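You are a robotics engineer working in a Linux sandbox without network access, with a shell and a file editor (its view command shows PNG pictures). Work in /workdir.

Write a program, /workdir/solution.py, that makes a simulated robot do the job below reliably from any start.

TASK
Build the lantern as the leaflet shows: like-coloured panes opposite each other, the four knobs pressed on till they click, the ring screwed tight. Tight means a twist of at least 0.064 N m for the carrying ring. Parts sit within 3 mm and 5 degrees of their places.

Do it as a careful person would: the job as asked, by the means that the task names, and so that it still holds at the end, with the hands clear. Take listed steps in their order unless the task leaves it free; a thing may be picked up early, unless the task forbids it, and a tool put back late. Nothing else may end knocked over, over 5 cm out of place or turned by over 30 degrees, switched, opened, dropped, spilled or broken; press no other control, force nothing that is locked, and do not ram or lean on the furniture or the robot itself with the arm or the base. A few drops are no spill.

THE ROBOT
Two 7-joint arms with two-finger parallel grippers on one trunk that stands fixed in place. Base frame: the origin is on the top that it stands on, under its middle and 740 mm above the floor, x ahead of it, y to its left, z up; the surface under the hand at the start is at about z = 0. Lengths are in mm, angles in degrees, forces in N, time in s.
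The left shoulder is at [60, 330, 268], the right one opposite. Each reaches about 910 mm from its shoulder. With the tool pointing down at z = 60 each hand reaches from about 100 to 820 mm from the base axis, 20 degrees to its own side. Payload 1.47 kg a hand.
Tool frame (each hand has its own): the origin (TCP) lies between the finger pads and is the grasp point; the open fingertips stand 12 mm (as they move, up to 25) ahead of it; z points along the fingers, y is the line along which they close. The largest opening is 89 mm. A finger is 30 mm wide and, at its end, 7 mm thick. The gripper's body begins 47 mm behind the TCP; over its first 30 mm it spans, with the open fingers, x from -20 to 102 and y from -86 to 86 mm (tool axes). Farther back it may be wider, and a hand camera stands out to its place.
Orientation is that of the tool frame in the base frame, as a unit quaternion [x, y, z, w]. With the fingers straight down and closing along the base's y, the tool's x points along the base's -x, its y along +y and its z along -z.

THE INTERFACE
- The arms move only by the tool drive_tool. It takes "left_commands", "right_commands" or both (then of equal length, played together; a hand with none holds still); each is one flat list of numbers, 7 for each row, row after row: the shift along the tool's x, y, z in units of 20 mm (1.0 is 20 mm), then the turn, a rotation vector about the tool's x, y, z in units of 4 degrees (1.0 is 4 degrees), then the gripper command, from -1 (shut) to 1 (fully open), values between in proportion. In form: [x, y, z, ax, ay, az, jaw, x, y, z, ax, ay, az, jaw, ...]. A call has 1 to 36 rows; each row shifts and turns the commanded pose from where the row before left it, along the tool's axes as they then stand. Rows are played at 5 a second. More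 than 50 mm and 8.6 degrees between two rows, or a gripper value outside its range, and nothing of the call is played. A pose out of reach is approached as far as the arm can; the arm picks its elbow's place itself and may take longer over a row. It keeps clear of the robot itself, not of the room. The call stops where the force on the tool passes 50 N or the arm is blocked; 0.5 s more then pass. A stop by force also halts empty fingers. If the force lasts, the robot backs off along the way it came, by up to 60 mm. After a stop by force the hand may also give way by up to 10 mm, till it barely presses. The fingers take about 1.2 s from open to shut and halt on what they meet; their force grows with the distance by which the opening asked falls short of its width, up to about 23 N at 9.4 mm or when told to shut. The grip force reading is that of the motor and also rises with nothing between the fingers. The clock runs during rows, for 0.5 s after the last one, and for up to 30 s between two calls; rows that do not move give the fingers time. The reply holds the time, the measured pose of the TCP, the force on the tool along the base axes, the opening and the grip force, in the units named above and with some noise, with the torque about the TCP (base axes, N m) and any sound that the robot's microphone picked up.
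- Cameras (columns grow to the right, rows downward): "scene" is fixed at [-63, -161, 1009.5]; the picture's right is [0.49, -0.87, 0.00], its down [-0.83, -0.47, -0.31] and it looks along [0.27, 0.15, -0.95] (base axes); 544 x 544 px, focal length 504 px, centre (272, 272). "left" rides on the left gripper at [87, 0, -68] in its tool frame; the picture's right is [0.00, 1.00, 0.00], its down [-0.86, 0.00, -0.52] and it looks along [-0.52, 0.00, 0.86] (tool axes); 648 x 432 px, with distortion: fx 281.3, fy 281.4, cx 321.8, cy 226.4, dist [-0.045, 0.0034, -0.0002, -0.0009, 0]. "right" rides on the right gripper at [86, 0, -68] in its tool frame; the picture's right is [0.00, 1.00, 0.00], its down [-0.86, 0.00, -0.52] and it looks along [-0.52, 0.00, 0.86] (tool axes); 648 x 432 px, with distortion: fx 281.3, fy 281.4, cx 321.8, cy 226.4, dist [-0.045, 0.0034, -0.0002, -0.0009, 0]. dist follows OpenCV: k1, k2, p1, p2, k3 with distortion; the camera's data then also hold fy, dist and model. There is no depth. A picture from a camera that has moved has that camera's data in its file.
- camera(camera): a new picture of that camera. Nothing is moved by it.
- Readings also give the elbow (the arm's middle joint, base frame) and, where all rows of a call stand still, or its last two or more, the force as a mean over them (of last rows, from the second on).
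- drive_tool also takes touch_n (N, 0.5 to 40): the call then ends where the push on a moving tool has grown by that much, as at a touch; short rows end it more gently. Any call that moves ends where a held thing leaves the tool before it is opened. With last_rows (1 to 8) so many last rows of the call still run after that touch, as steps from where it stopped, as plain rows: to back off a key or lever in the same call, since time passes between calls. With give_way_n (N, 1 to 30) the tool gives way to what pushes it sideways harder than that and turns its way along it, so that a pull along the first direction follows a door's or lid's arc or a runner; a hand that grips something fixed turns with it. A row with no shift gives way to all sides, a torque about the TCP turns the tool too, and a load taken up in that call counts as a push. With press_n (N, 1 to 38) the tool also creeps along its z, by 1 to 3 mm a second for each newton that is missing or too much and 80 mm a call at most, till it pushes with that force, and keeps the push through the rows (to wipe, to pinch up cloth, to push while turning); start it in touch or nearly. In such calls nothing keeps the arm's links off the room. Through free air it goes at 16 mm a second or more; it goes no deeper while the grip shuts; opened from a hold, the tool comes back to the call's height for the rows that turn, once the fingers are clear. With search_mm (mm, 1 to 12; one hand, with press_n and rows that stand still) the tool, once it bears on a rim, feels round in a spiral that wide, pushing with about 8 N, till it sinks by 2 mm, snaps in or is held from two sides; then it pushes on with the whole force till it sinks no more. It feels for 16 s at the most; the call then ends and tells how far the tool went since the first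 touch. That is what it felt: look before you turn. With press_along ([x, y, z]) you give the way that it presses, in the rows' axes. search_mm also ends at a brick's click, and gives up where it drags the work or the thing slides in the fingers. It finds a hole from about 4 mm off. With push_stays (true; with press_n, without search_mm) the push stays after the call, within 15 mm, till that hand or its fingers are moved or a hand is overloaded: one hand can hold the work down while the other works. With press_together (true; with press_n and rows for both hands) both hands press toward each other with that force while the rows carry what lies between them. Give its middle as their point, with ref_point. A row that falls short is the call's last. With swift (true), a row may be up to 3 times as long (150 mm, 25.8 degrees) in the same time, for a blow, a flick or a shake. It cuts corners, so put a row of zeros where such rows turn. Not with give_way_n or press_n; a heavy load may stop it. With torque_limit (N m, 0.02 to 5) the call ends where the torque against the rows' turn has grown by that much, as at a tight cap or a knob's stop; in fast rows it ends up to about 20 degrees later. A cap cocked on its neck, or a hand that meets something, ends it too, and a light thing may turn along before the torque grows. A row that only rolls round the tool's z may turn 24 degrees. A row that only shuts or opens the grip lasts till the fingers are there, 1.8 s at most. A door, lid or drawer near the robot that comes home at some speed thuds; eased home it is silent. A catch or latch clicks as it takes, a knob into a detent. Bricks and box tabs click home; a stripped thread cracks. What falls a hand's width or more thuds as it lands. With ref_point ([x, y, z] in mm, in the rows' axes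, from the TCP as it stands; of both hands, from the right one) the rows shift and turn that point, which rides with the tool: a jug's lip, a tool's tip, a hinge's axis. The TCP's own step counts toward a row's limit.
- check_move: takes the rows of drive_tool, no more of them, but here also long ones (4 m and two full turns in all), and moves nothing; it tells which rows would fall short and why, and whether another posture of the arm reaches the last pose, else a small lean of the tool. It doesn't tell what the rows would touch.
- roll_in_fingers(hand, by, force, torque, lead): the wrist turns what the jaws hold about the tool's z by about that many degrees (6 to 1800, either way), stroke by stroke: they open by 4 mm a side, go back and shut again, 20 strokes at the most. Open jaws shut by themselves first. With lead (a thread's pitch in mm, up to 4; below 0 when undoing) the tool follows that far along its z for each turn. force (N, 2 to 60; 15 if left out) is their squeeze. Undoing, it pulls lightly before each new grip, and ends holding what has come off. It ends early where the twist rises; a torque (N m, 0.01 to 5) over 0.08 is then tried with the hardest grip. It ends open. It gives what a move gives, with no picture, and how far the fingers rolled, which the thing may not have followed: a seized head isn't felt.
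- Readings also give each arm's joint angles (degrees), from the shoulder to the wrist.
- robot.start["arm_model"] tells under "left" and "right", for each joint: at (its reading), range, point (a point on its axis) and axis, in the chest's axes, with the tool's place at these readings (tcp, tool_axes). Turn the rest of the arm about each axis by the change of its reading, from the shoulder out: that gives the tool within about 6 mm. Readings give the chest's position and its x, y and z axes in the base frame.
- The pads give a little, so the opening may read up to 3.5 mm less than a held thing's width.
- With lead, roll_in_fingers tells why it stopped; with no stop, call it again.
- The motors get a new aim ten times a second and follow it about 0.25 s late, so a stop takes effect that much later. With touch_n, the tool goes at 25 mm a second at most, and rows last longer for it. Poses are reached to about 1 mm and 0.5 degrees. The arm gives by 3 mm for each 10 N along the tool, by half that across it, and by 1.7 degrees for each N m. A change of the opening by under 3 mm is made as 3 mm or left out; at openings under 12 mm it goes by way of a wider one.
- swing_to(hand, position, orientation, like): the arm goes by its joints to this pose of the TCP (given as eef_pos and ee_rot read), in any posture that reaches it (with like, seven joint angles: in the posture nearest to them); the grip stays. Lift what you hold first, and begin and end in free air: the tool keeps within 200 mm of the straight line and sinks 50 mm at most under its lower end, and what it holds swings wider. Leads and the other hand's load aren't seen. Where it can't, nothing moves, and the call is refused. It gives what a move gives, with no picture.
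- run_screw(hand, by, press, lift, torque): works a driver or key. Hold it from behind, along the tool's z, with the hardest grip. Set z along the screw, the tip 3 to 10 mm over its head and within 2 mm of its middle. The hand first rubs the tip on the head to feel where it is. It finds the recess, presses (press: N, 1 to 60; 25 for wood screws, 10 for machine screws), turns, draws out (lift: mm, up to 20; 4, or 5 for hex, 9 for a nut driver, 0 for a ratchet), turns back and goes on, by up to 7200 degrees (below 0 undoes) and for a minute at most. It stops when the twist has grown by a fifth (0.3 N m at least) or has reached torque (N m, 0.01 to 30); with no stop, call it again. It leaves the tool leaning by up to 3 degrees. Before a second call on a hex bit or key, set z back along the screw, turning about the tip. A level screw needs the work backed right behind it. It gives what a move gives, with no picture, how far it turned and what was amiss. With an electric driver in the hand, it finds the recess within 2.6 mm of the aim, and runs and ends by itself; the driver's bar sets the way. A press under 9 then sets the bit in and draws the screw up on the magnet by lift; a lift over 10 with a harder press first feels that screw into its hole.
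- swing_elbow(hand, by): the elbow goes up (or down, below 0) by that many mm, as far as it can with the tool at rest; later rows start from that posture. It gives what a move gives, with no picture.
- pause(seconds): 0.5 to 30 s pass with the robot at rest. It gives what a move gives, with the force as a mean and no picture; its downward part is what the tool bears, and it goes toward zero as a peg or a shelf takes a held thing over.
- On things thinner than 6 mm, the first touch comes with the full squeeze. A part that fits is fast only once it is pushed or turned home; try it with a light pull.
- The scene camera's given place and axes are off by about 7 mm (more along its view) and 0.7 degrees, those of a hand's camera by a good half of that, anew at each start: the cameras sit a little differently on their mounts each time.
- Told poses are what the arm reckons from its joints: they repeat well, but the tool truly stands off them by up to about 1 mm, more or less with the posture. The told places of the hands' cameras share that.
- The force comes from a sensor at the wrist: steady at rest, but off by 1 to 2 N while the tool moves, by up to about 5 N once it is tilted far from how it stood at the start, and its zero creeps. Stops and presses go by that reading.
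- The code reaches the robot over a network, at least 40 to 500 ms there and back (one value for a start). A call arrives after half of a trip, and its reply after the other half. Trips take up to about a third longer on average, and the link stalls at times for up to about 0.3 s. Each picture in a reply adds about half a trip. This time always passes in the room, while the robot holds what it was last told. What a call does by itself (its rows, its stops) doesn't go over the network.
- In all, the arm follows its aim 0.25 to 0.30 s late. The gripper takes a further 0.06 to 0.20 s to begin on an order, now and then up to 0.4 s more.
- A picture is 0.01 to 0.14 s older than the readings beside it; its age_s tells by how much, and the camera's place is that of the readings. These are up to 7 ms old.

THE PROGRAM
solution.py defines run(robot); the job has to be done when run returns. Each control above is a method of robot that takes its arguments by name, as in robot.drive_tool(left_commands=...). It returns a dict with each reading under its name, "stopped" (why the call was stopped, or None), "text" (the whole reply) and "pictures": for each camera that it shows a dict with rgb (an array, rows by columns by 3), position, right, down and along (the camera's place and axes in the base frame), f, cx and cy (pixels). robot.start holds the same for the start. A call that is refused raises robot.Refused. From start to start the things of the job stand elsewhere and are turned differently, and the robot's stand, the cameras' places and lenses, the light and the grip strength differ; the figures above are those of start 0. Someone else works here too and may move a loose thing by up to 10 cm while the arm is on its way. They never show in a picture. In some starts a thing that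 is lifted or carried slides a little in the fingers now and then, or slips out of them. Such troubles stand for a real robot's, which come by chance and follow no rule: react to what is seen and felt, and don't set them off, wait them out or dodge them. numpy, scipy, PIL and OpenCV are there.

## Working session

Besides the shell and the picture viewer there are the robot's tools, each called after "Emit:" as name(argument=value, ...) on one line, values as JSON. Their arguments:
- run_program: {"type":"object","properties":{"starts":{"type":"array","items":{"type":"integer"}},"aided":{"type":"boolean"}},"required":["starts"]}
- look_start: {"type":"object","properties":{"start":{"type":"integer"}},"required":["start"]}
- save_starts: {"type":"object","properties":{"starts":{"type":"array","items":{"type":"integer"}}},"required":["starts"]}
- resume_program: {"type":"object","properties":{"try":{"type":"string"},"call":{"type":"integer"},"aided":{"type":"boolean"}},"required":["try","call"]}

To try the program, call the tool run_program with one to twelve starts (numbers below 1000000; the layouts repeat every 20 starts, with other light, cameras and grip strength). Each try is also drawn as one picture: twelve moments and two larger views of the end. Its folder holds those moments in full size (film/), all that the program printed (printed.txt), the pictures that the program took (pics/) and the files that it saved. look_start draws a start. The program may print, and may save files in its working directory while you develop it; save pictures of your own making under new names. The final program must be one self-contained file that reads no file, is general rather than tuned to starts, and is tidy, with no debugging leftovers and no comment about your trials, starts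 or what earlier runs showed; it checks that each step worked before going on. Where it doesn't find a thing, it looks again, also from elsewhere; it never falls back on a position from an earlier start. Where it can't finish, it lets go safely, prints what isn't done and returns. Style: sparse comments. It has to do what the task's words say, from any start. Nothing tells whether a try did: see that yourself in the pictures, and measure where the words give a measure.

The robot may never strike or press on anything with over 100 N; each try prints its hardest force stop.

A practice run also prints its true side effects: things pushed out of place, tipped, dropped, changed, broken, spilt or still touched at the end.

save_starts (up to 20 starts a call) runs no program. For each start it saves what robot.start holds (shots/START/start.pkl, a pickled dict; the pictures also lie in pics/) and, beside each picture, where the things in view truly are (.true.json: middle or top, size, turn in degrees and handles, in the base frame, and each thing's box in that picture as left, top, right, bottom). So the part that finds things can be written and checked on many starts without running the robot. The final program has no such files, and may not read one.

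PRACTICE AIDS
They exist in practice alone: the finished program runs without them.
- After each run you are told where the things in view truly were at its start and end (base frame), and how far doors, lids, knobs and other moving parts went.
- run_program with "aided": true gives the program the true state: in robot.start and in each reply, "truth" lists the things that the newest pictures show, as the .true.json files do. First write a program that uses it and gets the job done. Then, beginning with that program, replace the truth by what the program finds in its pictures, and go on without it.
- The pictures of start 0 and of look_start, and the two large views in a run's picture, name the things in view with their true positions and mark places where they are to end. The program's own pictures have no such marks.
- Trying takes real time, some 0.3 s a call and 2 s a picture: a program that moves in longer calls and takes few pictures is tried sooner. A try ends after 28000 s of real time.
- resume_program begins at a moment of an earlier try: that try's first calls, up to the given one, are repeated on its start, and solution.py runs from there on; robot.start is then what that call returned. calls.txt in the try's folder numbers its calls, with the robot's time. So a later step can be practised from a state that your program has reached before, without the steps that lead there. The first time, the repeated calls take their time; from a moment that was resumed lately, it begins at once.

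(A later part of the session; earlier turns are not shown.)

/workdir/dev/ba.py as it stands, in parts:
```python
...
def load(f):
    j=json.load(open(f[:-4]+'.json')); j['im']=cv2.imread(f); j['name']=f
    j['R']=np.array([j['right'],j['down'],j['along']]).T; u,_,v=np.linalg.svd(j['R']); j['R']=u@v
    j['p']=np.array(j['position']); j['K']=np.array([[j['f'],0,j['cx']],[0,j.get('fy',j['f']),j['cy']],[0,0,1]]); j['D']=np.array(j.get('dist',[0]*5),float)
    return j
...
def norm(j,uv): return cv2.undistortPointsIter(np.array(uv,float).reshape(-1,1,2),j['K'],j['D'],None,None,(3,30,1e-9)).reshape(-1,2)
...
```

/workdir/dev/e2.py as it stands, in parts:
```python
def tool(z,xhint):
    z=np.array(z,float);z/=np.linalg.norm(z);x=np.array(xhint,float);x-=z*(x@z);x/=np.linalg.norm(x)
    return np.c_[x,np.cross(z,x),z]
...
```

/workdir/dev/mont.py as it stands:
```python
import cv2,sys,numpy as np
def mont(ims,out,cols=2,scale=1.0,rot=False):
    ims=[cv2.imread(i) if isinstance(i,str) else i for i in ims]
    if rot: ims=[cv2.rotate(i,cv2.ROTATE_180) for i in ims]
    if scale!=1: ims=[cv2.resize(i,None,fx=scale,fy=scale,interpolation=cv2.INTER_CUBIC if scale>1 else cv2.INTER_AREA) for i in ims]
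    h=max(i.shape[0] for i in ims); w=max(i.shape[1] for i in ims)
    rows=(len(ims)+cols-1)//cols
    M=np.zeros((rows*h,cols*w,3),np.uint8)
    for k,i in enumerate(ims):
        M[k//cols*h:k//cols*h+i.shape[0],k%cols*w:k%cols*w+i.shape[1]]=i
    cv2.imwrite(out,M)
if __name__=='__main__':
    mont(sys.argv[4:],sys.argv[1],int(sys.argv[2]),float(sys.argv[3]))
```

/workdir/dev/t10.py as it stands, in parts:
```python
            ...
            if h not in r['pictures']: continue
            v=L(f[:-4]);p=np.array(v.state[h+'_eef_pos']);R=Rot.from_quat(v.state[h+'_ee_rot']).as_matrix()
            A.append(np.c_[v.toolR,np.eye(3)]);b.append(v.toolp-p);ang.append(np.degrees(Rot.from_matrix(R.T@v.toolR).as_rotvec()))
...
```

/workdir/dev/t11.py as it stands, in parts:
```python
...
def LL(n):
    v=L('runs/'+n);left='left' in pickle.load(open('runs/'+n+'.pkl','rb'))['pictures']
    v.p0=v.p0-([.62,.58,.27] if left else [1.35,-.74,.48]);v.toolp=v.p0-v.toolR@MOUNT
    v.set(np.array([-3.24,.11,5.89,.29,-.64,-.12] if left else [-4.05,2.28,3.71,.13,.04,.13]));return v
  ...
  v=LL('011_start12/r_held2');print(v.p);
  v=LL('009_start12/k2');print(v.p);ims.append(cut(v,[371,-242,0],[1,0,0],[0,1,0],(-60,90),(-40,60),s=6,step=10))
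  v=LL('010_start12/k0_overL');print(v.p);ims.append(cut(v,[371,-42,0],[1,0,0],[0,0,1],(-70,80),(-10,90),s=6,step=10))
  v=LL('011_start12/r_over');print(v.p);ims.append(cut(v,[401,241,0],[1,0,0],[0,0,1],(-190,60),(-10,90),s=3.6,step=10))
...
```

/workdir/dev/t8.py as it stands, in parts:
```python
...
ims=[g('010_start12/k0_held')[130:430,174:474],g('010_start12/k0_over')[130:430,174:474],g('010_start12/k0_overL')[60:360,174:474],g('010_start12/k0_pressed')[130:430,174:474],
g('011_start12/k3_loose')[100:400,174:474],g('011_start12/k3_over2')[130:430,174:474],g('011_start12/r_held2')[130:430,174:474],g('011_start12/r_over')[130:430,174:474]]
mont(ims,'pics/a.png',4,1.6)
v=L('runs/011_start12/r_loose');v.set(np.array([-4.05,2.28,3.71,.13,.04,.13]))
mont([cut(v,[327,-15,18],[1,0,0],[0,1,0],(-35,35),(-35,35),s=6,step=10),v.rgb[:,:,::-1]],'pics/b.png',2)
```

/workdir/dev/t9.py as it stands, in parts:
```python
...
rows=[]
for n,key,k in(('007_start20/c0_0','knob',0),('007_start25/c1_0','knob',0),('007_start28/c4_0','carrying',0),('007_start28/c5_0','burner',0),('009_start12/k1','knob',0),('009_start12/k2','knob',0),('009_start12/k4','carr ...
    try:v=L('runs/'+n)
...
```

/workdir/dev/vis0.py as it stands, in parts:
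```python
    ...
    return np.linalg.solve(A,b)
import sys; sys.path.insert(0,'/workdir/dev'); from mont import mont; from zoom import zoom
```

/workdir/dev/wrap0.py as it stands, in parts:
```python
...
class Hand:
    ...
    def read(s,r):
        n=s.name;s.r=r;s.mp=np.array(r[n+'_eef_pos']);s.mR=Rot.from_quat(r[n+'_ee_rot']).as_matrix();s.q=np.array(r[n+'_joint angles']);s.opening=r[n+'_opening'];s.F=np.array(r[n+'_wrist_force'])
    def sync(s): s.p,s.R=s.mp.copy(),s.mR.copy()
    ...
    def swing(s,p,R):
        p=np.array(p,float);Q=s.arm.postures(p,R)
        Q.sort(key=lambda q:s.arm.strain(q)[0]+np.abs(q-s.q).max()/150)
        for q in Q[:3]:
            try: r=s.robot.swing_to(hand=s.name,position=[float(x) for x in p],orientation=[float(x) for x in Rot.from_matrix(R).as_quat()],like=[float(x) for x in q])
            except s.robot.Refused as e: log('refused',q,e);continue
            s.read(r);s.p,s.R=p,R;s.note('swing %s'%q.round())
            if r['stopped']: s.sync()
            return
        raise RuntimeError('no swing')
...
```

View /workdir/pics/a.png

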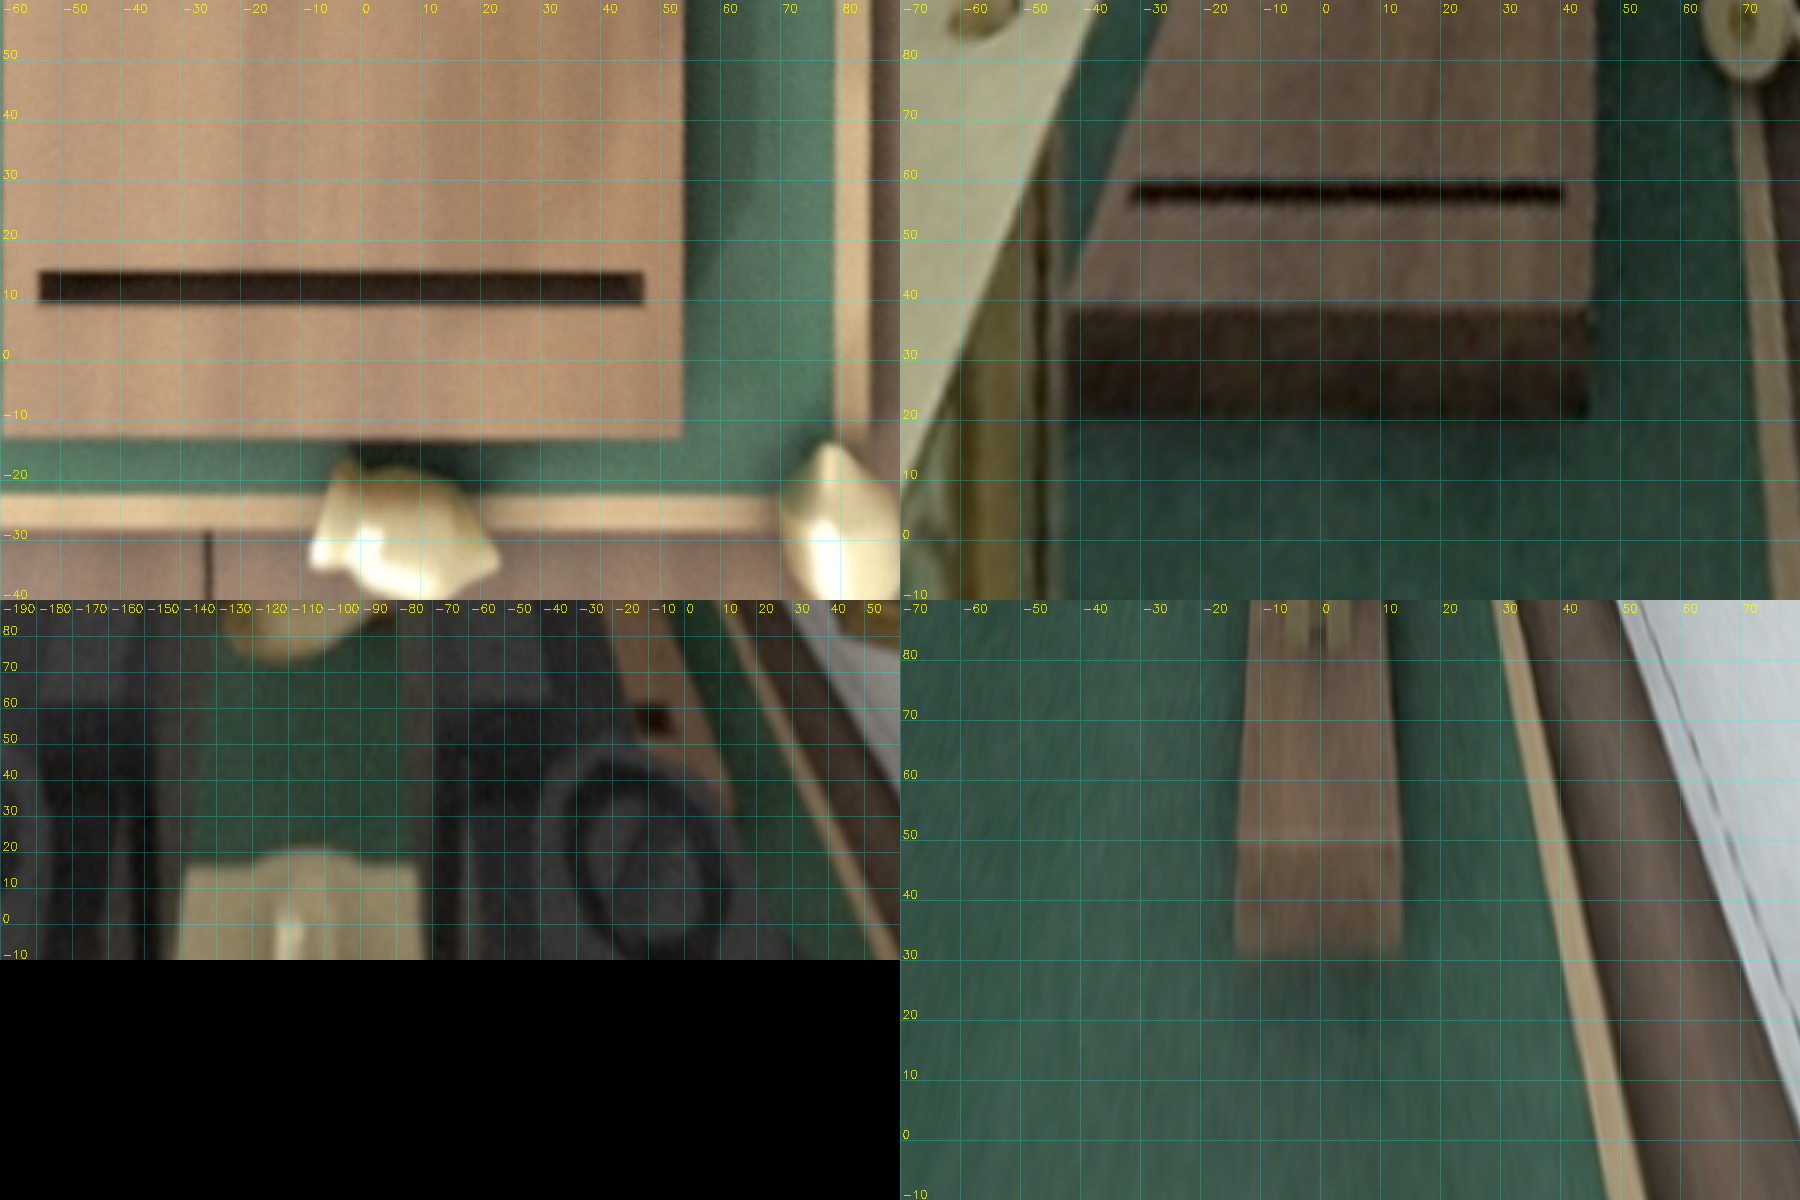

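```bash
cd /workdir; mkdir -p src; cat > src/p1.py <<'E'
"""Builds the jali lantern: plinth, burner, posts, panes, roof, knobs and carrying ring.

Lengths are in mm and angles in degrees. A pose is a 4 x 4 matrix; a part's own frame has its
origin in the middle of its underside and z along its axis.
"""
from functools import lru_cache
from itertools import product

import cv2
import numpy as np
from scipy.optimize import minimize
from scipy.spatial.transform import Rotation

UP = np.array([0.0, 0.0, 1.0])
CORNERS = list(product((1, -1), (-1, 1)))


class Failed(Exception):
    """A step did not work."""


# ---------------------------------------------------------------- geometry

def shift(x=0.0, y=0.0, z=0.0):
    pose = np.eye(4)
    pose[:3, 3] = x, y, z
    return pose


def turn(x=0.0, y=0.0, z=0.0):
    pose = np.eye(4)
    pose[:3, :3] = cv2.Rodrigues(np.radians(np.array([x, y, z], float)))[0]
    return pose


def flat(x, y, z, yaw):
    return shift(x, y, z) @ turn(z=yaw)


def nudged(pose, step):
    return pose @ shift(*step[:3]) @ turn(*step[3:6])


def moved(pose, points):
    return np.asarray(points, float) @ pose[:3, :3].T + pose[:3, 3]


def inverse(pose):
    return np.linalg.inv(pose)


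def length(vector):
    return np.linalg.norm(vector, axis=-1)


def heading(vector):
    return np.degrees(np.arctan2(vector[1], vector[0]))


def tilt(pose):
    return np.degrees(np.arccos(np.clip(pose[2, 2], -1, 1)))


def apart(a, b):
    return length(a[:3, 3] - b[:3, 3])


def rotation_between(a, b):
    return np.degrees(Rotation.from_matrix(a[:3, :3].T @ b[:3, :3]).as_rotvec())


def between(a, b, share):
    pose = a @ turn(*(rotation_between(a, b) * share))
    pose[:3, 3] += (b[:3, 3] - a[:3, 3]) * share
    return pose


def raised(pose, height):
    return shift(z=height) @ pose


def grid(*axes):
    return np.stack(np.meshgrid(*axes, indexing='ij'), -1).reshape(-1, len(axes))


def span(low, high, step):
    return np.linspace(low, high, int(np.ceil(abs(high - low) / step)) + 1)


def circle(radius, z, count=16):
    angle = np.arange(count) * 2 * np.pi / count
    return np.c_[radius * np.cos(angle), radius * np.sin(angle), np.full(count, z)]


class Box:
    """A box in a frame, its upright edges rounded; a cylinder when fully rounded."""

    def __init__(self, pose, x, y, z, rounding=0.0):
        limits = np.array([x, y, z], float)
        self.pose = pose @ shift(*limits.mean(1))
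        self.half = np.abs(limits[:, 1] - limits[:, 0]) / 2
        self.rounding = rounding

    def distance(self, points):
        out = np.abs((points - self.pose[:3, 3]) @ self.pose[:3, :3]) - self.half
        x, y, z = out[..., 0] + self.rounding, out[..., 1] + self.rounding, out[..., 2]
        side = np.hypot(x.clip(0), y.clip(0)) + np.maximum(x, y).clip(None, 0) - self.rounding
        return np.hypot(side.clip(0), z.clip(0)) + np.maximum(side, z).clip(None, 0)

    def hides(self, origin, rays, margin):
        start = (origin - self.pose[:3, 3]) @ self.pose[:3, :3]
        rate = 1 / (rays @ self.pose[:3, :3] + 1e-9)
        middle, half = -start * rate, (self.half + margin) * np.abs(rate)
        return (middle + half).min(-1) > (middle - half).max(-1).clip(0)


def block(pose, half, low, high):
    return Box(pose, (-half, half), (-half, half), (low, high))


def cylinder(pose, radius, low, high):
    return Box(pose, (-radius, radius), (-radius, radius), (low, high), radius)


# ---------------------------------------------------------------- the gripper

DOWN = turn(y=180)
CAMERA = shift(86.5, 0, -68) @ turn(y=-31.18) @ turn(z=90)


def fingertip(opening):
    """How far the fingertips stand ahead of the TCP."""
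    return np.sqrt(55 ** 2 - (opening / 2 - 8.93) ** 2) - 30


E
cat > src/p3.py <<'E'
# ---------------------------------------------------------------- pictures

class Lens:
    """Corrections to the told place of a hand's camera."""

    def __init__(self):
        self.fix = np.zeros(6)
        self.offsets = []
        self.felt = np.array([-0.47, -0.26, 4.05])


def ramp(value, low, high):
    return np.clip((value - low) / (high - low), 0, 1)


class View:
    """One picture of a hand's camera."""

    def __init__(self, picture, lens, tcp, opening):
        self.rgb = picture['rgb']  #D
        self.image = cv2.GaussianBlur(picture['rgb'].astype(np.float32), (0, 0), 0.6)
        self.focal = np.array([picture['f'], picture.get('fy', picture['f'])], float)
        self.centre = np.array([picture['cx'], picture['cy']], float)
        self.dist = np.array(picture.get('dist', np.zeros(5)), float)
        told = shift(*picture['position'])
        axes = np.array([picture['right'], picture['down'], picture['along']]).T
        told[:3, :3] = Rotation.from_matrix(axes).as_matrix()
        self.told = told @ inverse(CAMERA)
        self.lens, self.opening = lens, opening
        lens.offsets.append(self.told[:3, 3] - tcp)
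        self.classify()
        self.place()

    def place(self, fix=None):
        fix = self.lens.fix if fix is None else fix
        self.tool = shift(*-np.mean(self.lens.offsets, 0)) @ self.told
        pose = nudged(self.tool @ shift(*CAMERA[:3, 3]), fix)
        self.origin, self.axes = pose[:3, 3], pose[:3, :3] @ CAMERA[:3, :3]
        return self

    def classify(self):
        """Maps from -1 (not that material) to 1, with the felt as the white balance."""
        log = np.log(self.image + 4)
        tone = np.dstack([log[..., 0] - log[..., 1], log[..., 2] - log[..., 1], log[..., 1]])
        green = (tone[..., 0] < -0.33) & (tone[..., 2] > 3.3)
        if green.mean() > 0.03:
            self.lens.felt = np.median(tone[green], 0)
        red, blue, light = np.moveaxis(tone - self.lens.felt + [-0.52, -0.28, 0], 2, 0)
        lit = ramp(light, -0.9, -0.3)
        felt = ramp(red, -0.2, -0.34)
        copper = ramp(red, 0.25, 0.4)
        yellow = np.maximum(ramp(red + blue, -0.2, -0.42), ramp(light, 1.0, 1.3))
        white = ramp(np.abs(red + 0.05) + np.abs(blue), 0.2, 0.1) * ramp(light, 0.1, 0.4)
        brass = yellow * (1 - felt) * (1 - copper)
        maps = {'felt': 2 * felt - 1, 'white': 2 * white - 1, 'dark': 2 * ramp(light, -0.35, -0.75) - 1,
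                'brass': (2 * brass - 1) * lit, 'copper': (2 * copper - 1) * ramp(light, -1.6, -1.0),
                'red': red}
        self.maps = {name: values.astype(np.float32) for name, values in maps.items()}

    def project(self, points):
        seen = (points - self.origin) @ self.axes
        plane = seen[..., :2] / seen[..., 2:].clip(1)
        x, y = plane[..., :1], plane[..., 1:]
        r = (x * x + y * y).clip(0, 4)
        k1, k2, p1, p2, k3 = self.dist
        skew = np.concatenate([2 * p1 * x * y + p2 * (r + 2 * x * x), p1 * (r + 2 * y * y) + 2 * p2 * x * y], -1)
        return (plane * (1 + r * (k1 + r * (k2 + r * k3))) + skew) * self.focal + self.centre

    def rays(self, pixels):
        plane = ((np.asarray(pixels, float) - self.centre) / self.focal).reshape(-1, 1, 2)
        plane = cv2.undistortPoints(plane, np.eye(3), self.dist).reshape(-1, 2)
        return np.c_[plane, np.ones(len(plane))] @ self.axes.T

    def on_level(self, pixels, z):
        rays = self.rays(pixels)
        return self.origin + rays * (z - self.origin[2]) / rays[:, 2:].clip(None, -1e-3)

    def inside(self, pixels, margin=4):
        return ((pixels > margin) & (pixels < np.array(self.image.shape[1::-1]) - margin - 1)).all(-1)

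    def sample(self, image, pixels):
        pixels = np.atleast_3d(pixels if pixels.ndim == 3 else pixels[None]).clip(-9, 9999).astype(np.float32)
        return cv2.remap(image, pixels, None, cv2.INTER_LINEAR)

    def hidden(self, boxes, margin):
        """Which pixels show one of the boxes."""
        rows, columns = self.image.shape[:2]
        rays = self.rays(grid(np.arange(0.5, rows, 2), np.arange(0.5, columns, 2))[:, ::-1]).astype(np.float32)
        mask = np.zeros(len(rays), np.uint8)
        for box in boxes:
            mask |= box.hides(self.origin, rays, margin)
        return cv2.resize(mask.reshape(-1, (columns + 1) // 2), (columns, rows), interpolation=cv2.INTER_NEAREST) > 0


# ---------------------------------------------------------------- fitting edges

def line(a, b, step=1.5, gap=0.0):
    """Points on an edge: each row holds a place and the edge's direction."""
    a, b = np.array(a, float), np.array(b, float)
    along = (b - a) / length(b - a)
    places = a + span(gap, length(b - a) - gap, step)[:, None] * along
    return np.c_[places, np.tile(along, (len(places), 1))]


def rectangle(x, y, z, step, gap=1.5):
    corners = [(x[0], y[0], z), (x[1], y[0], z), (x[1], y[1], z), (x[0], y[1], z)]
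    return np.vstack([line(a, b, step, gap) for a, b in zip(corners, corners[1:] + corners[:1])])


def rim(radius, z, count, x=0.0, y=0.0):
    around = circle(1, 0, count)
    return np.c_[around * radius + (x, y, z), np.cross(UP, around)]


def placed(pose, edges):
    return np.c_[moved(pose, edges[:, :3]), edges[:, 3:] @ pose[:3, :3].T]


def finger_edges(opening):
    end, edges = fingertip(opening), []
    for side in (1, -1):
        inner, outer = side * (opening / 2 + 0.12), side * (opening / 2 + 6.97)
        edges += [line((15.07, inner + 2.9 * side, end - 1.73), (15.07, outer - side, end - 1.73), 0.6),
                  line((16, outer, end - 4), (16, outer, end - 11)),
                  line((11, inner, end - 1.41), (-10, inner, end - 1.41), 2.4),
                  line((-14.71, inner, end - 6), (-14.71, inner, end - 30), 2.7)]
    return np.vstack(edges)


def normals(view, edges):
    pixels = view.project(edges[:, :3])
    along = view.project(edges[:, :3] + 0.2 * edges[:, 3:]) - pixels
    return pixels, along[:, ::-1] * (1, -1) / (length(along)[:, None] + 1e-9)


def find_edges(view, edges, reach):
    """The strongest step within reach of each edge point: its pixel, normal and weight."""
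    pixels, across = normals(view, edges)
    steps = np.arange(-reach - 1, reach + 1.01, 0.5)
    profile = view.sample(view.image, pixels[:, None] + steps[None, :, None] * across[:, None])
    slope, steps = length(profile[:, 2:] - profile[:, :-2]), steps[1:-1]
    best = np.argmax((slope * np.exp(-0.5 * (steps / reach) ** 2))[:, 1:-1], 1) + 1
    a, b, c = (slope[np.arange(len(best)), best + k] for k in (-1, 0, 1))
    offset = steps[best] + 0.5 * np.clip(0.5 * (a - c) / np.minimum(a - 2 * b + c, -1e-3), -1, 1)
    good = view.inside(pixels, reach + 2) & (b > 5) & (b >= a) & (b >= c)
    return pixels + offset[:, None] * across, across, good * np.minimum(1, b / 15)


def fit_edges(views, model, guess, spread, reaches=(5, 3, 2, 2)):
    """Fits model(parameters, view) to the pictures; also gives the share of its edges that is matched."""
    values, prior = np.array(guess, float), 1 / np.array(spread, float) ** 2
    for reach in reaches:
        found = [find_edges(view, model(values, view), reach) for view in views]
        trust = np.concatenate([weight for _, _, weight in found])

        def errors(trial):
            places = [view.project(model(trial, view)[:, :3]) for view in views]
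            return np.concatenate([((at - seen) * across).sum(1) for at, (seen, across, _) in zip(places, found)])

        error = errors(values)
        slopes = np.array([errors(values + step) - error for step in np.eye(len(values)) * 0.01]) / 0.01
        change = np.zeros(len(values))
        for _ in range(6):
            weighted = slopes * trust / (1 + ((error + change @ slopes) * 4 / reach) ** 2)
            change = -np.linalg.solve(weighted @ slopes.T + np.diag(prior), weighted @ error + (values - guess) * prior)
        values = values + change
    return values, np.mean((np.abs(errors(values)) < 0.8) & (trust > 0.3))


def fit_pose(views, edges, pose, spread, reaches=(5, 3, 2, 2)):
    step, matched = fit_edges(views, lambda step, view: placed(nudged(pose, step), edges), np.zeros(6), spread, reaches)
    return nudged(pose, step), matched


def best_offset(views, edges, offsets):
    """The offset that lays the edges on the strongest steps of the pictures."""
    score = 0
    for view in views:
        across = normals(view, edges)[1]
        pixels = view.project(edges[None, :, :3] + offsets[:, None])
        slope = length(view.sample(view.image, pixels + across) - view.sample(view.image, pixels - across))
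        score = score + (np.minimum(slope, 40) * view.inside(pixels)).sum(1)
    return offsets[np.argmax(score)]


PLINTH_HEIGHT = 38
PLINTH_EDGES = np.vstack([rectangle((-56.05, 56.05), (-56.05, 56.05), PLINTH_HEIGHT, 4)] + [
    rectangle((43 * i - 5.25, 43 * i + 5.25), (43 * j - 5.25, 43 * j + 5.25), PLINTH_HEIGHT, 1.5) for i, j in CORNERS])


def calibrate_on_fingers(lens, views):
    """Finds where the camera sits on its mount from the fingers' outline."""
    offsets = grid(*[span(-11, 11, 1)] * 3)
    score = 0
    for view in views:
        view.place(np.zeros(6))
        edges = placed(view.tool, finger_edges(view.opening))
        across = normals(view, edges)[1]
        pixels = view.project(edges[None, :, :3] - (offsets @ view.tool[:3, :3].T)[:, None])
        dark = view.maps['dark']
        score = score + np.abs(view.sample(dark, pixels + 2 * across) - view.sample(dark, pixels - 2 * across)).sum(1)

    def model(fix, view):
        return placed(view.place(fix).tool, finger_edges(view.opening))

    lens.fix, matched = fit_edges(views, model, [*offsets[np.argmax(score)], 0, 0, 0], [5] * 3 + [0.5] * 3, (4, 3, 2, 2))
    for view in views:
        view.place()
    return matched


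def calibrate_on_plinth(lens, views, plinth):
    """Refines the camera's place and the plinth's pose together."""
    def model(values, view):
        view.place(values[6:])
        fingers = placed(view.tool, finger_edges(view.opening))
        return np.vstack([placed(nudged(plinth, values), PLINTH_EDGES), fingers])

    values, matched = fit_edges(views, model, [0] * 6 + list(lens.fix), [5, 5, 3, 1, 1, 3] + [3] * 3 + [1] * 3)
    lens.fix = values[6:]
    for view in views:
        view.place()
    return nudged(plinth, values), matched


E
cat > dev/lib.py <<'E'
import pickle,glob,sys,time,re,os
sys.path.insert(0,'/workdir/dev')
from mont import mont
for _f in sorted(glob.glob('/workdir/src/p*.py')): exec(compile(open(_f).read(),_f,'exec'))
np.set_printoptions(suppress=True,linewidth=170,precision=2)
def LV(n,lenses):
    r=pickle.load(open(n if n.endswith('.pkl') else '/workdir/runs/'+n+'.pkl','rb'));h,c=list(r['pictures'].items())[0]
    st=r['state'];v=View(c,lenses.setdefault(h,Lens()),np.array(st[h+'_eef_pos']),st[h+'_opening']);v.truth=r.get('truth');v.hand=h;v.state=st;v.name=n;return v
def draw(v,X,s=2,box=None,col=(255,0,255),m=12,size=None):
    uv=v.project(np.asarray(X)[:,:3]);im=v.rgb[:,:,::-1]
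    if box is None: box=(0,0,im.shape[1],im.shape[0])
    if box=='auto':
        lo=np.clip(uv.min(0)-m,0,[640,424]).astype(int);hi=np.maximum((uv.max(0)+m).astype(int),lo+8);box=(*lo,*hi)
    im=np.ascontiguousarray(im[box[1]:box[3],box[0]:box[2]])
    if size: s=size/max(im.shape[:2])
    im=cv2.resize(im,None,fx=s,fy=s,interpolation=cv2.INTER_CUBIC)
    for u in ((uv-box[:2]+.5)*s-.5).clip(-99,3000): cv2.circle(im,(int(u[0]*16),int(u[1]*16)),12,col,-1,cv2.LINE_AA,4)
    return im
def cut(v,o,a,b,ar,br,s=10,step=5,gamma=.8):
    i=np.arange(ar[0],ar[1],1/s);j=np.arange(br[1],br[0],-1/s)
    X=np.array(o,float)+i[None,:,None]*np.array(a,float)+j[:,None,None]*np.array(b,float)
    uv=v.project(X).astype(np.float32)
    im=cv2.remap(v.rgb[:,:,::-1].copy(),uv[...,0],uv[...,1],cv2.INTER_CUBIC)
    im=(255*(im/255.)**gamma).astype(np.uint8);ov=im.copy()
    for x in range(-(-ar[0]//step)*step,ar[1],step):
        X=int((x-ar[0])*s);cv2.line(ov,(X,0),(X,im.shape[0]),(255,255,0),1);cv2.putText(im,str(x),(X+2,12),0,.38,(0,255,255),1)
    for y in range(-(-br[0]//step)*step,br[1],step):
        Y=int((br[1]-y)*s);cv2.line(ov,(0,Y),(im.shape[1],Y),(255,255,0),1);cv2.putText(im,str(y),(2,Y-2),0,.38,(0,255,255),1)
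    return cv2.addWeighted(im,.75,ov,.25,0)
def TT(v,k): return [t for t in v.truth if k in t['name']]
def tpose(t): return flat(*t['centre'][:2],t['foot_top_z'][0],t['yaw'])
def ps(p): return '(%.1f %.1f %.1f | yaw %.1f tilt %.1f dir %.0f)'%(*p[:3,3],heading(p[:3,0]),tilt(p),heading(p[:3,2]))
E
cat > dev/t12.py <<'E'
exec(open('/workdir/dev/lib.py').read())
print(CAMERA)
for s in(12,18,11,6):
  for h in('left','right'):
    Ls={};V=[LV(f,Ls) for f in sorted(glob.glob('runs/005_start%d/%s*.pkl'%(s,h)))]
    t0=time.time();F=[v for v in V if '_f' in v.name or 'f' in os.path.basename(v.name)[5:]]
    m=calibrate_on_fingers(Ls[h],V[:2]);a=Ls[h].fix.copy()
    T=[t for v in V for t in TT(v,'plinth')][0]
    P,m2=calibrate_on_plinth(Ls[h],V,tpose(T));print(s,h,len(V),[v.opening for v in V],a,round(m,2),'->',Ls[h].fix,round(m2,2),ps(P),T['centre'],T['yaw'],round(time.time()-t0,1))
E
python dev/t12.py
```

```text
[[  0.    -0.86  -0.52  86.5 ]
 [  1.     0.     0.     0.  ]
 [  0.    -0.52   0.86 -68.  ]
 [  0.     0.     0.     1.  ]]
12 left 10 [88.8, 88.8, 88.8, 88.8, 88.8, 88.8, 88.8, 44.4, 13.7, 88.8] [-3.99 -0.09  5.61  0.24 -0.18 -0.16] 0.87 -> [-3.57  0.04  6.09  0.28 -0.57 -0.12] 0.77 (295.8 64.4 11.7 | yaw -169.7 tilt 0.2 dir -98) [296.0, 64.0, 34.0] -170.0 0.9
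12 right 10 [88.8, 88.8, 88.8, 88.8, 88.8, 88.8, 88.8, 44.4, 13.7, 88.8] [-4.08  1.95  3.46  0.1   0.18 -0.03] 0.7 -> [-3.96  2.11  3.72  0.13  0.03  0.03] 0.71 (295.9 64.0 12.0 | yaw -169.7 tilt 0.1 dir -164) [296.0, 64.0, 34.0] -170.0 0.8
18 left 10 [88.9, 88.9, 88.9, 88.9, 88.9, 88.9, 88.9, 43.9, 13.3, 88.9] [-1.96  0.42  1.31  0.04 -0.02  0.13] 0.72 -> [-2.16  0.83  1.11  0.15  0.12  0.25] 0.81 (305.9 140.9 12.0 | yaw -96.7 tilt 0.1 dir 171) [306.0, 141.0, 34.0] -97.0 0.8
18 right 10 [88.9, 88.9, 88.9, 88.9, 88.9, 88.9, 88.9, 44.6, 13.7, 88.6] [-0.25  2.51  2.89 -0.34 -0.06  0.03] 0.84 -> [-0.18  2.01  2.93 -0.52 -0.11 -0.12] 0.8 (305.9 140.7 11.9 | yaw -96.6 tilt 0.1 dir 129) [306.0, 141.0, 34.0] -97.0 0.9
11 left 10 [88.8, 88.8, 88.8, 88.8, 88.8, 88.8, 88.8, 44.7, 13.5, 88.8] [ 0.84  0.54  1.06 -0.34  0.07  0.05] 0.81 -> [ 1.07 -0.18  1.38 -0.55 -0.14 -0.2 ] 0.73 (252.6 33.4 11.9 | yaw 11.9 tilt 0.2 dir -87) [253.0, 33.0, 34.0] 12.0 0.9
11 right 10 [88.8, 88.8, 88.8, 88.8, 88.8, 88.8, 88.8, 44.7, 13.5, 88.8] [-0.45  1.01 -2.91  0.13 -0.02  0.13] 0.8 -> [-0.26  0.86 -2.6   0.14 -0.18  0.04] 0.82 (252.9 32.8 12.0 | yaw 12.0 tilt 0.0 dir 81) [253.0, 33.0, 34.0] 12.0 0.9
6 left 10 [88.8, 88.8, 88.8, 88.8, 88.8, 88.8, 88.8, 44.4, 13.6, 88.4] [-8.12  3.15  5.82 -0.35 -0.04  0.01] 0.86 -> [-7.97  2.1   5.94 -0.7  -0.16 -0.35] 0.77 (265.6 113.8 12.1 | yaw 28.2 tilt 0.2 dir -76) [266.0, 114.0, 34.0] 28.0 1.0
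6 right 10 [88.8, 88.8, 88.8, 88.8, 88.8, 88.8, 88.8, 44.8, 13.6, 88.8] [ 2.13  2.35 -3.61  0.1   0.17 -0.09] 0.87 -> [ 2.1   2.35 -3.58  0.06  0.17 -0.08] 0.78 (266.6 114.1 12.2 | yaw 28.1 tilt 0.1 dir -178) [266.0, 114.0, 34.0] 28.0 1.0
```

```bash
cd /workdir; cat > dev/c12.py <<'E'
exec(open('/workdir/dev/lib.py').read())
Ls={'left':Lens(),'right':Lens()};Ls['left'].fix=np.array([-3.57,.04,6.09,.28,-.57,-.12]);Ls['right'].fix=np.array([-3.96,2.11,3.72,.13,.03,.03])
Ls['left'].offsets=[np.array([.62,.58,.27])]*50;Ls['right'].offsets=[np.array([1.35,-.74,.48])]*50
G=lambda n:LV(n,Ls)
E
cat > dev/t13.py <<'E'
exec(open('/workdir/dev/c12.py').read())
V=[G(n) for n in('011_start12/r_loose','011_start12/k3_loose','009_start12/k0','009_start12/k2','009_start12/k3','009_start12/k4','010_start12/k0_overL','011_start12/k3_over2','011_start12/r_looseL','006_start12/roof_down','011_start12/k3_done','010_start12/k0_over','006_start12/roof_held')]
T=flat(331,96,0,0)
def rect(g,step=4,sp=[3]*5):
    n0=None
    def model(p,v):
        c=np.array([[p[0],p[2],p[4]],[p[1],p[2],p[4]],[p[1],p[3],p[4]],[p[0],p[3],p[4]]]);E=[]
        for a,b in zip(c,np.roll(c,-1,0)):
            s=np.linspace(.1,.9,30)[:,None];E.append(np.c_[a+s*(b-a),np.tile((b-a)/length(b-a),(30,1))])
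        return placed(T,np.vstack(E))
    p,m=fit_edges(V,model,g,sp,(4,3,2,2,1.5));print(p,round(m,2))
rect([-115,115,-355,355,12]);rect([-120,120,-360,360,12]);rect([-5,85,-338,-138,30]);rect([56,84,145,345,30])
for y in(-163,-213,-263,-313): rect([0,80,y-2.2,y+2.2,30],sp=[2,2,1,1,.1])
for y in(170,220,270,320): rect([64.5,75.5,y-5.5,y+5.5,30],sp=[2,2,2,2,.1])
mont([cut(V[0],[331,96,20],[0,-1,0],[1,0,0],(-380,380),(-140,140),s=2.5,step=20),cut(V[-3],[331,96,20],[0,-1,0],[1,0,0],(-380,380),(-140,140),s=2.5,step=20)],'pics/a.png',1)
E
python dev/t13.py
```

```text
[-113.92  113.85 -353.8   353.34   11.61] 0.29
[-119.84  119.9  -359.61  358.96   10.69] 0.23
[  -5.08   84.98 -334.77 -137.84   31.79] 0.4
[ 55.1   85.91 147.39 348.74  25.12] 0.08
[  -0.54   79.44 -163.4  -163.31   30.15] 0.4
[  -0.11   79.61 -213.88 -213.8    30.1 ] 0.46
[  -1.04   80.37 -263.88 -263.78   30.13] 0.41
[  -1.13   79.62 -313.36 -313.26   30.18] 0.4
[ 64.64  75.47 165.07 176.23  30.01] 0.14
[ 64.53  74.68 215.01 226.28  30.01] 0.12
[ 64.3   74.9  265.12 275.75  30.04] 0.14
[ 64.51  75.63 316.23 326.52  30.03] 0.1
```

View /workdir/pics/a.png

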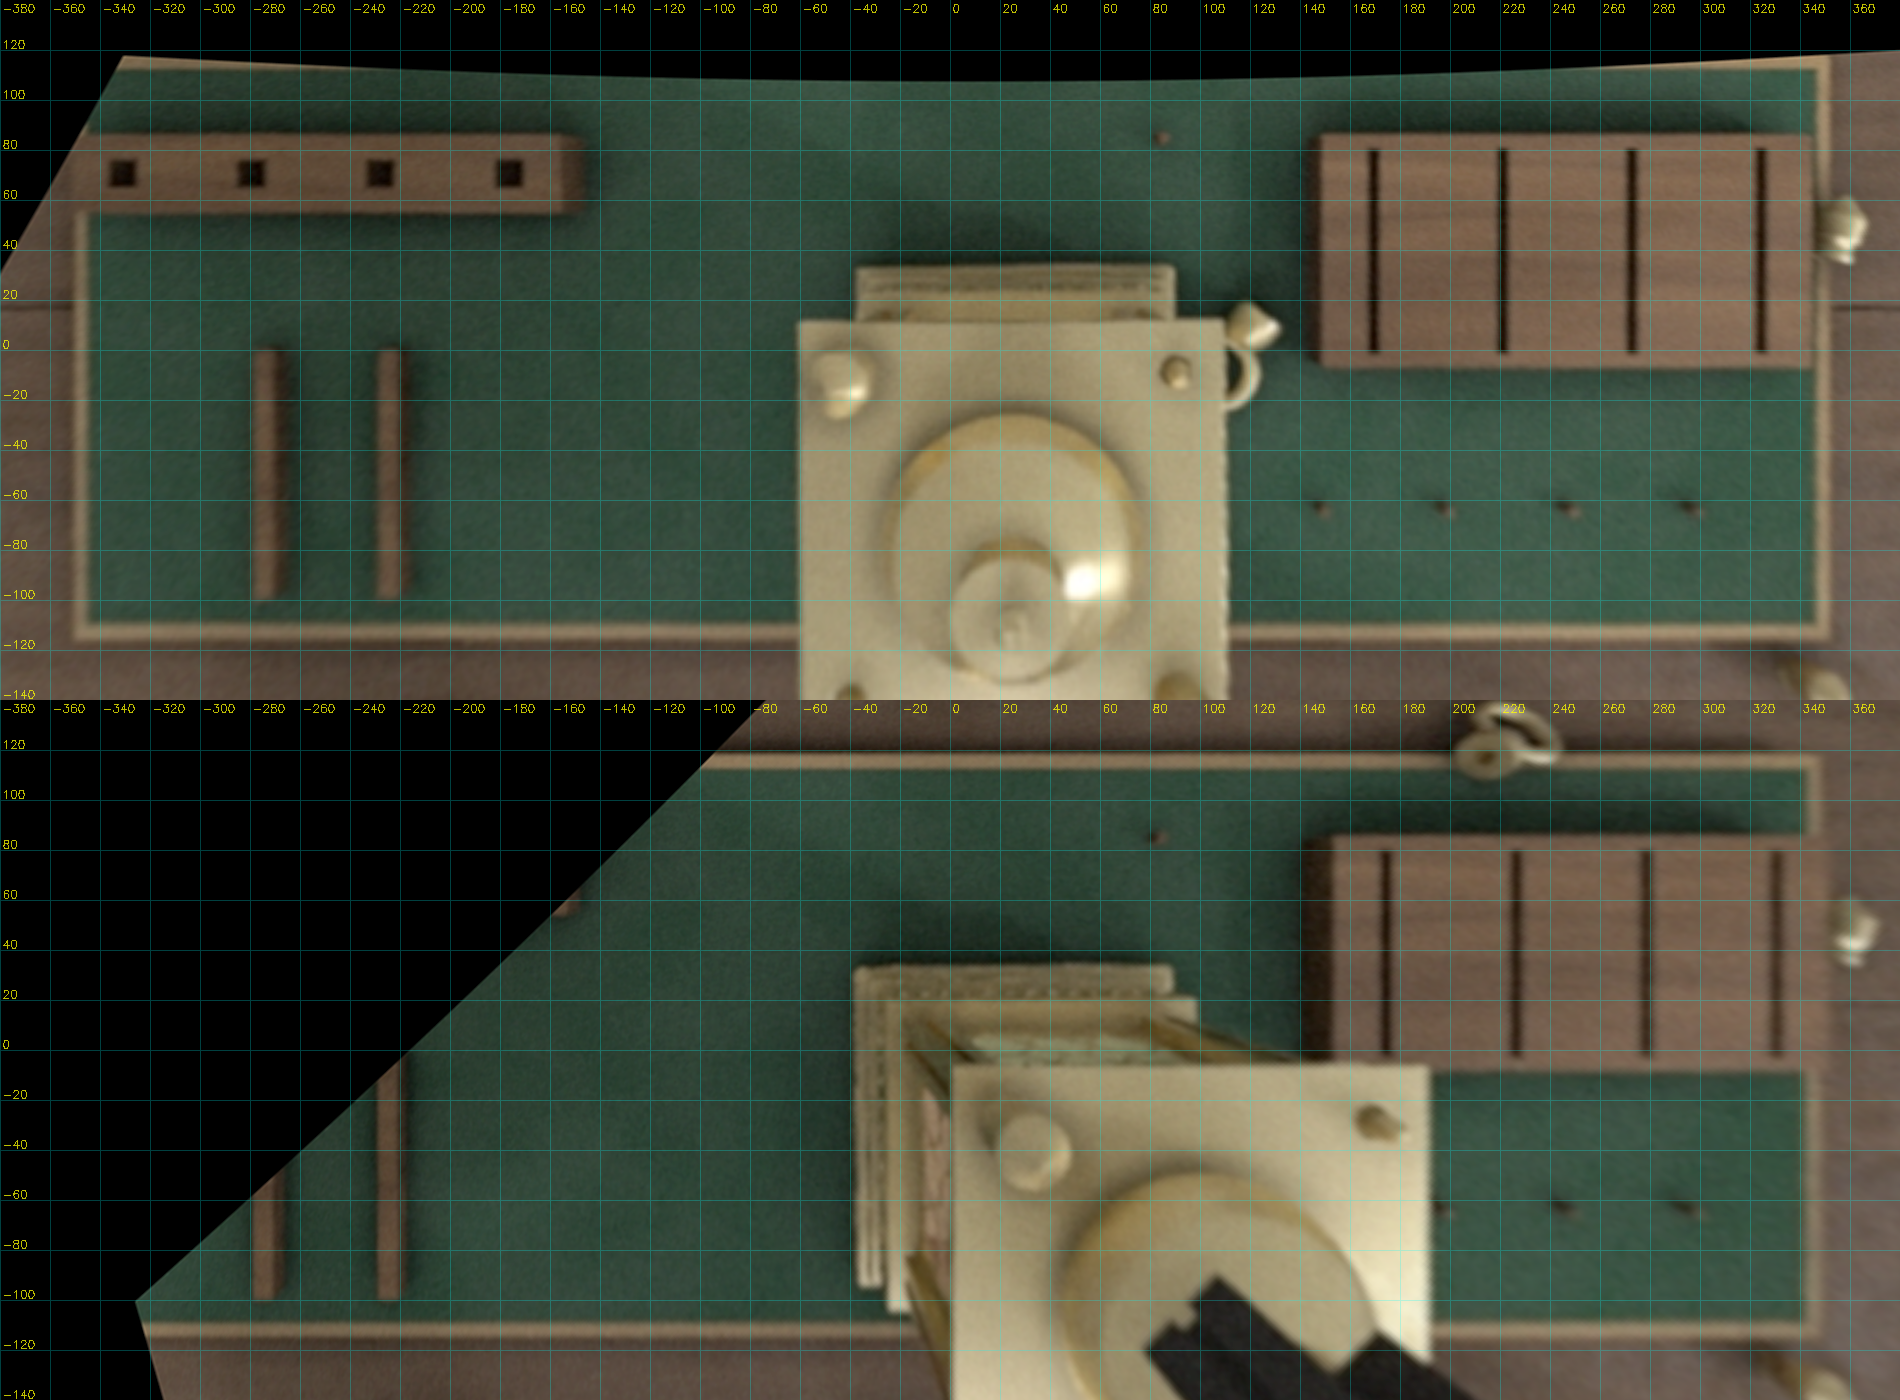

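```bash
cd /workdir; cat > src/p4.py <<'E'
# ---------------------------------------------------------------- loose parts and their outlines

def lathe(profile):
    return [np.vstack([circle(r0, z0), circle(r1, z1)]) for (z0, r0), (z1, r1) in zip(profile, profile[1:])]


def brick(x, y, low, high):
    return grid((-x, x), (-y, y), (low, high))


def hoop(radius, tube, height):
    ball = np.vstack([circle(tube, 0, 8), circle(tube, 0, 8)[:, [0, 2, 1]], circle(tube, 0, 8)[:, [2, 0, 1]]])
    knots = circle(radius, 0, 12)[:, [0, 2, 1]] + (0, 0, height)
    return [np.vstack([a + ball, b + ball]) for a, b in zip(knots, np.roll(knots, 1, 0))]


class Kind:
    """A sort of part: its convex pieces, and the tilt and height of its middle where it lies flat."""

    def __init__(self, name, material, pieces, lying, symmetric):
        self.name, self.material, self.lying, self.symmetric = name, material, lying, symmetric
        self.points = np.vstack(pieces)
        self.cuts = np.cumsum([0] + [len(piece) for piece in pieces])
        self.half = np.ptp(self.points, axis=0) / 2
        self.middle = np.array([0, 0, self.half[2]])

    def pose(self, middle, direction, slope, roll=90):
        return flat(*middle, direction) @ turn(y=slope) @ turn(z=roll) @ shift(*-self.middle)


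KNOB = Kind('knob', 'brass', lathe([(0, 7), (3, 7), (5.5, 5.6), (9, 8), (17, 8), (22, 4.2), (26, 0.8)]), (89, 8), True)
RING = Kind('ring', 'brass', lathe([(0, 9.5), (16, 9.5)]) + hoop(15, 3, 30), (99, 6), False)
BURNER = Kind('burner', 'copper', lathe([(0, 16), (4, 16), (8, 11), (13, 16), (27, 21)]) + lathe([(27, 2), (32, 2)]),
              (76, 18.5), True)


class Part:
    def __init__(self, kind, pose, score=0.0):
        self.kind, self.pose, self.score = kind, pose, score

    @property
    def middle(self):
        return moved(self.pose, self.kind.middle)

    def box(self):
        x, y, z = self.kind.half
        return Box(self.pose, (-x, x), (-y, y), (0, 2 * z), x if self.kind.symmetric else 0)


class Patch:
    """An enlarged cut of a material map, on which outlines are drawn and scored."""
    ZOOM = 3

    def __init__(self, view, kind, middle, hidden=None):
        self.view, self.kind = view, kind
        scale = view.focal[0] / max(30, (middle - view.origin) @ view.axes[:, 2])
        self.area = (self.ZOOM * scale) ** -2
        size = int(min(200, (length(kind.half) + 16) * scale))
        self.corner = np.round(view.project(middle)) - size
        values = view.maps[kind.material] if hidden is None else view.maps[kind.material] * ~hidden
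        warp = np.c_[np.eye(2) / self.ZOOM, self.corner]
        self.values = cv2.warpAffine(values, warp, (2 * size * self.ZOOM,) * 2,
                                     flags=cv2.INTER_LINEAR | cv2.WARP_INVERSE_MAP)

    def outline(self, pose):
        pixels = (self.view.project(moved(pose, self.kind.points)) - self.corner) * self.ZOOM
        pixels = (pixels.clip(-2000, 2000) * 16).astype(np.int32)
        mask = np.zeros(self.values.shape, np.uint8)
        for first, last in zip(self.kind.cuts, self.kind.cuts[1:]):
            cv2.fillConvexPoly(mask, cv2.convexHull(pixels[first:last]), 1, cv2.LINE_8, 4)
        return mask

    def score(self, pose):
        mask = self.outline(pose)
        return cv2.mean(self.values, mask)[0] * cv2.countNonZero(mask) * self.area

    def slide(self, pose):
        """The pose shifted, on its level, to where its outline fits best."""
        mask = self.outline(pose)
        x, y, width, height = cv2.boundingRect(mask)
        if not width:
            return pose, 0.0
        match = cv2.matchTemplate(self.values[::2, ::2].copy(),
                                  mask[y:y + height:2, x:x + width:2].astype(np.float32), cv2.TM_CCORR)
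        _, best, _, at = cv2.minMaxLoc(match)
        middle = moved(pose, self.kind.middle)
        pixel = self.view.project(middle) + (2 * np.array(at) - (x, y)) / self.ZOOM
        return shift(*(self.view.on_level(pixel, middle[2])[0] - middle)) @ pose, 4 * best * self.area

    def contrast(self, pose):
        """How much more of the material lies inside the outline than around it, from 0 to 2."""
        mask = self.outline(pose)
        width = 2 * int(3 / np.sqrt(self.area)) + 1
        around = cv2.dilate(mask, np.ones((width, width), np.uint8)) - mask
        return cv2.mean(self.values, mask)[0] - cv2.mean(self.values, around)[0]


def refine(patches, pose, free):
    """Fits the outline: on its level only, or free in all directions."""
    kind = patches[0].kind
    middle = moved(pose, kind.middle)
    swing = np.degrees(1 / kind.half[2])

    def posed(step):
        about = shift(*middle) @ flat(step[0], step[1], step[3] if free else 0, step[2] * swing) @ shift(*-middle)
        if not free:
            return about @ pose
        level_axis = np.cross(UP, pose[:3, 2]) if tilt(pose) > 1 else pose[:3, 0]
        lean = shift(*middle) @ turn(*level_axis / length(level_axis) * step[4] * swing) @ shift(*-middle)
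        return about @ lean @ pose @ turn(z=0 if kind.symmetric else step[5] * 6)

    count = (5 if kind.symmetric else 6) if free else 3
    step = np.zeros(count)
    for size in (2.0, 0.8):
        found = minimize(lambda trial: -np.mean([patch.score(posed(trial)) for patch in patches]), step,
                         method='Nelder-Mead',
                         options={'initial_simplex': step + np.vstack([np.zeros(count), np.eye(count) * size]),
                                  'xatol': size / 10, 'fatol': 1, 'maxfev': 40 * count})
        step = found.x
    return Part(kind, posed(step), -found.fun)


def guesses(patch, middle, level, leans):
    """Resting poses of a part near a place, the best fitting first."""
    kind = patch.kind
    slope, height = kind.lying
    poses = [kind.pose((*middle[:2], level + height + abs(lean) / 10), direction, slope + lean)
             for direction in range(0, 360, 20) for lean in leans]
    poses += [kind.pose((*middle[:2], level + kind.half[2]), direction, 0)
              for direction in ([0] if kind.symmetric else range(0, 180, 20))]
    return sorted((Part(kind, *patch.slide(pose)) for pose in poses), key=lambda part: -part.score)


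E
cat > dev/t14.py <<'E'
exec(open('/workdir/dev/c12.py').read())
ims=[]
def show(P,pose):
    v=P.view;Z=3;n=P.values.shape[0]
    im=cv2.warpAffine(v.rgb[:,:,::-1].copy(),np.c_[np.eye(2)/Z,P.corner],(n,n),flags=cv2.INTER_CUBIC|cv2.WARP_INVERSE_MAP)
    m=cv2.cvtColor(((P.values+1)*127).astype(np.uint8),cv2.COLOR_GRAY2BGR);c=cv2.findContours(P.outline(pose),cv2.RETR_LIST,cv2.CHAIN_APPROX_NONE)[0]
    o=[]
    for i in(im,m): cv2.drawContours(i,c,-1,(255,0,255),1);k=n//6;o.append(cv2.resize(i[k:-k,k:-k],(300,300),interpolation=cv2.INTER_AREA))
    return np.vstack(o)
if __name__=='__main__':
  for i,(c,k,lv) in enumerate([((225,-61,20),KNOB,12),((192,-257,13),KNOB,0),((380,-259,20),KNOB,12),((442,-258,20),KNOB,12),((457,-133,14),RING,6)]):
    v=G('009_start12/k%d'%i);c=np.array(c,float);t0=time.time();P=Patch(v,k,c);g=guesses(P,c,lv,(0,25,-25));t1=time.time()
    r=refine([P],g[0].pose,k is RING);print(ps(r.pose),r.middle-c,round(r.score),round(P.contrast(r.pose),2),[round(x.score) for x in g[:8]],round(t1-t0,2),round(time.time()-t1,2));ims.append(show(P,r.pose))
  v=G('006_start12/burner_pre');c=np.array([417,97,28.]);P=Patch(v,BURNER,c);g=guesses(P,c,12,(0,));r=refine([P],g[0].pose,False);print(ps(r.pose),r.middle-c,r.score);ims.append(show(P,r.pose))
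  mont(ims,'pics/a.png',6)
E
python dev/t14.py
```

```text
(227.6 -74.5 19.8 | yaw -167.3 tilt 89.0 dir 103) [-0.29 -0.8   0.  ] 231 1.12 [230, 225, 217, 215, 213, 213, 213, 213] 0.07 0.02
(192.9 -257.7 0.0 | yaw 95.3 tilt 0.0 dir 0) [ 0.94 -0.65  0.  ] 122 1.32 [121, 113, 109, 102, 93, 92, 81, 79] 0.06 0.02
(370.2 -254.4 16.8 | yaw 91.9 tilt 64.0 dir 2) [1.88 5.   2.5 ] 182 0.88 [182, 178, 178, 177, 177, 177, 174, 174] 0.05 0.02
(443.7 -270.2 19.8 | yaw -173.7 tilt 89.0 dir 96) [0.29 0.75 0.  ] 155 1.09 [152, 145, 141, 138, 138, 137, 137, 135] 0.05 0.03
(448.4 -111.2 30.9 | yaw 38.6 tilt 118.6 dir -65) [0.14 2.69 5.45] 471 0.97 [370, 357, 338, 336, 313, 311, 311, 291] 0.1 0.15
(417.0 99.1 12.0 | yaw 93.5 tilt 0.0 dir 0) [0.02 2.07 0.  ] 1030.2240556590993
```

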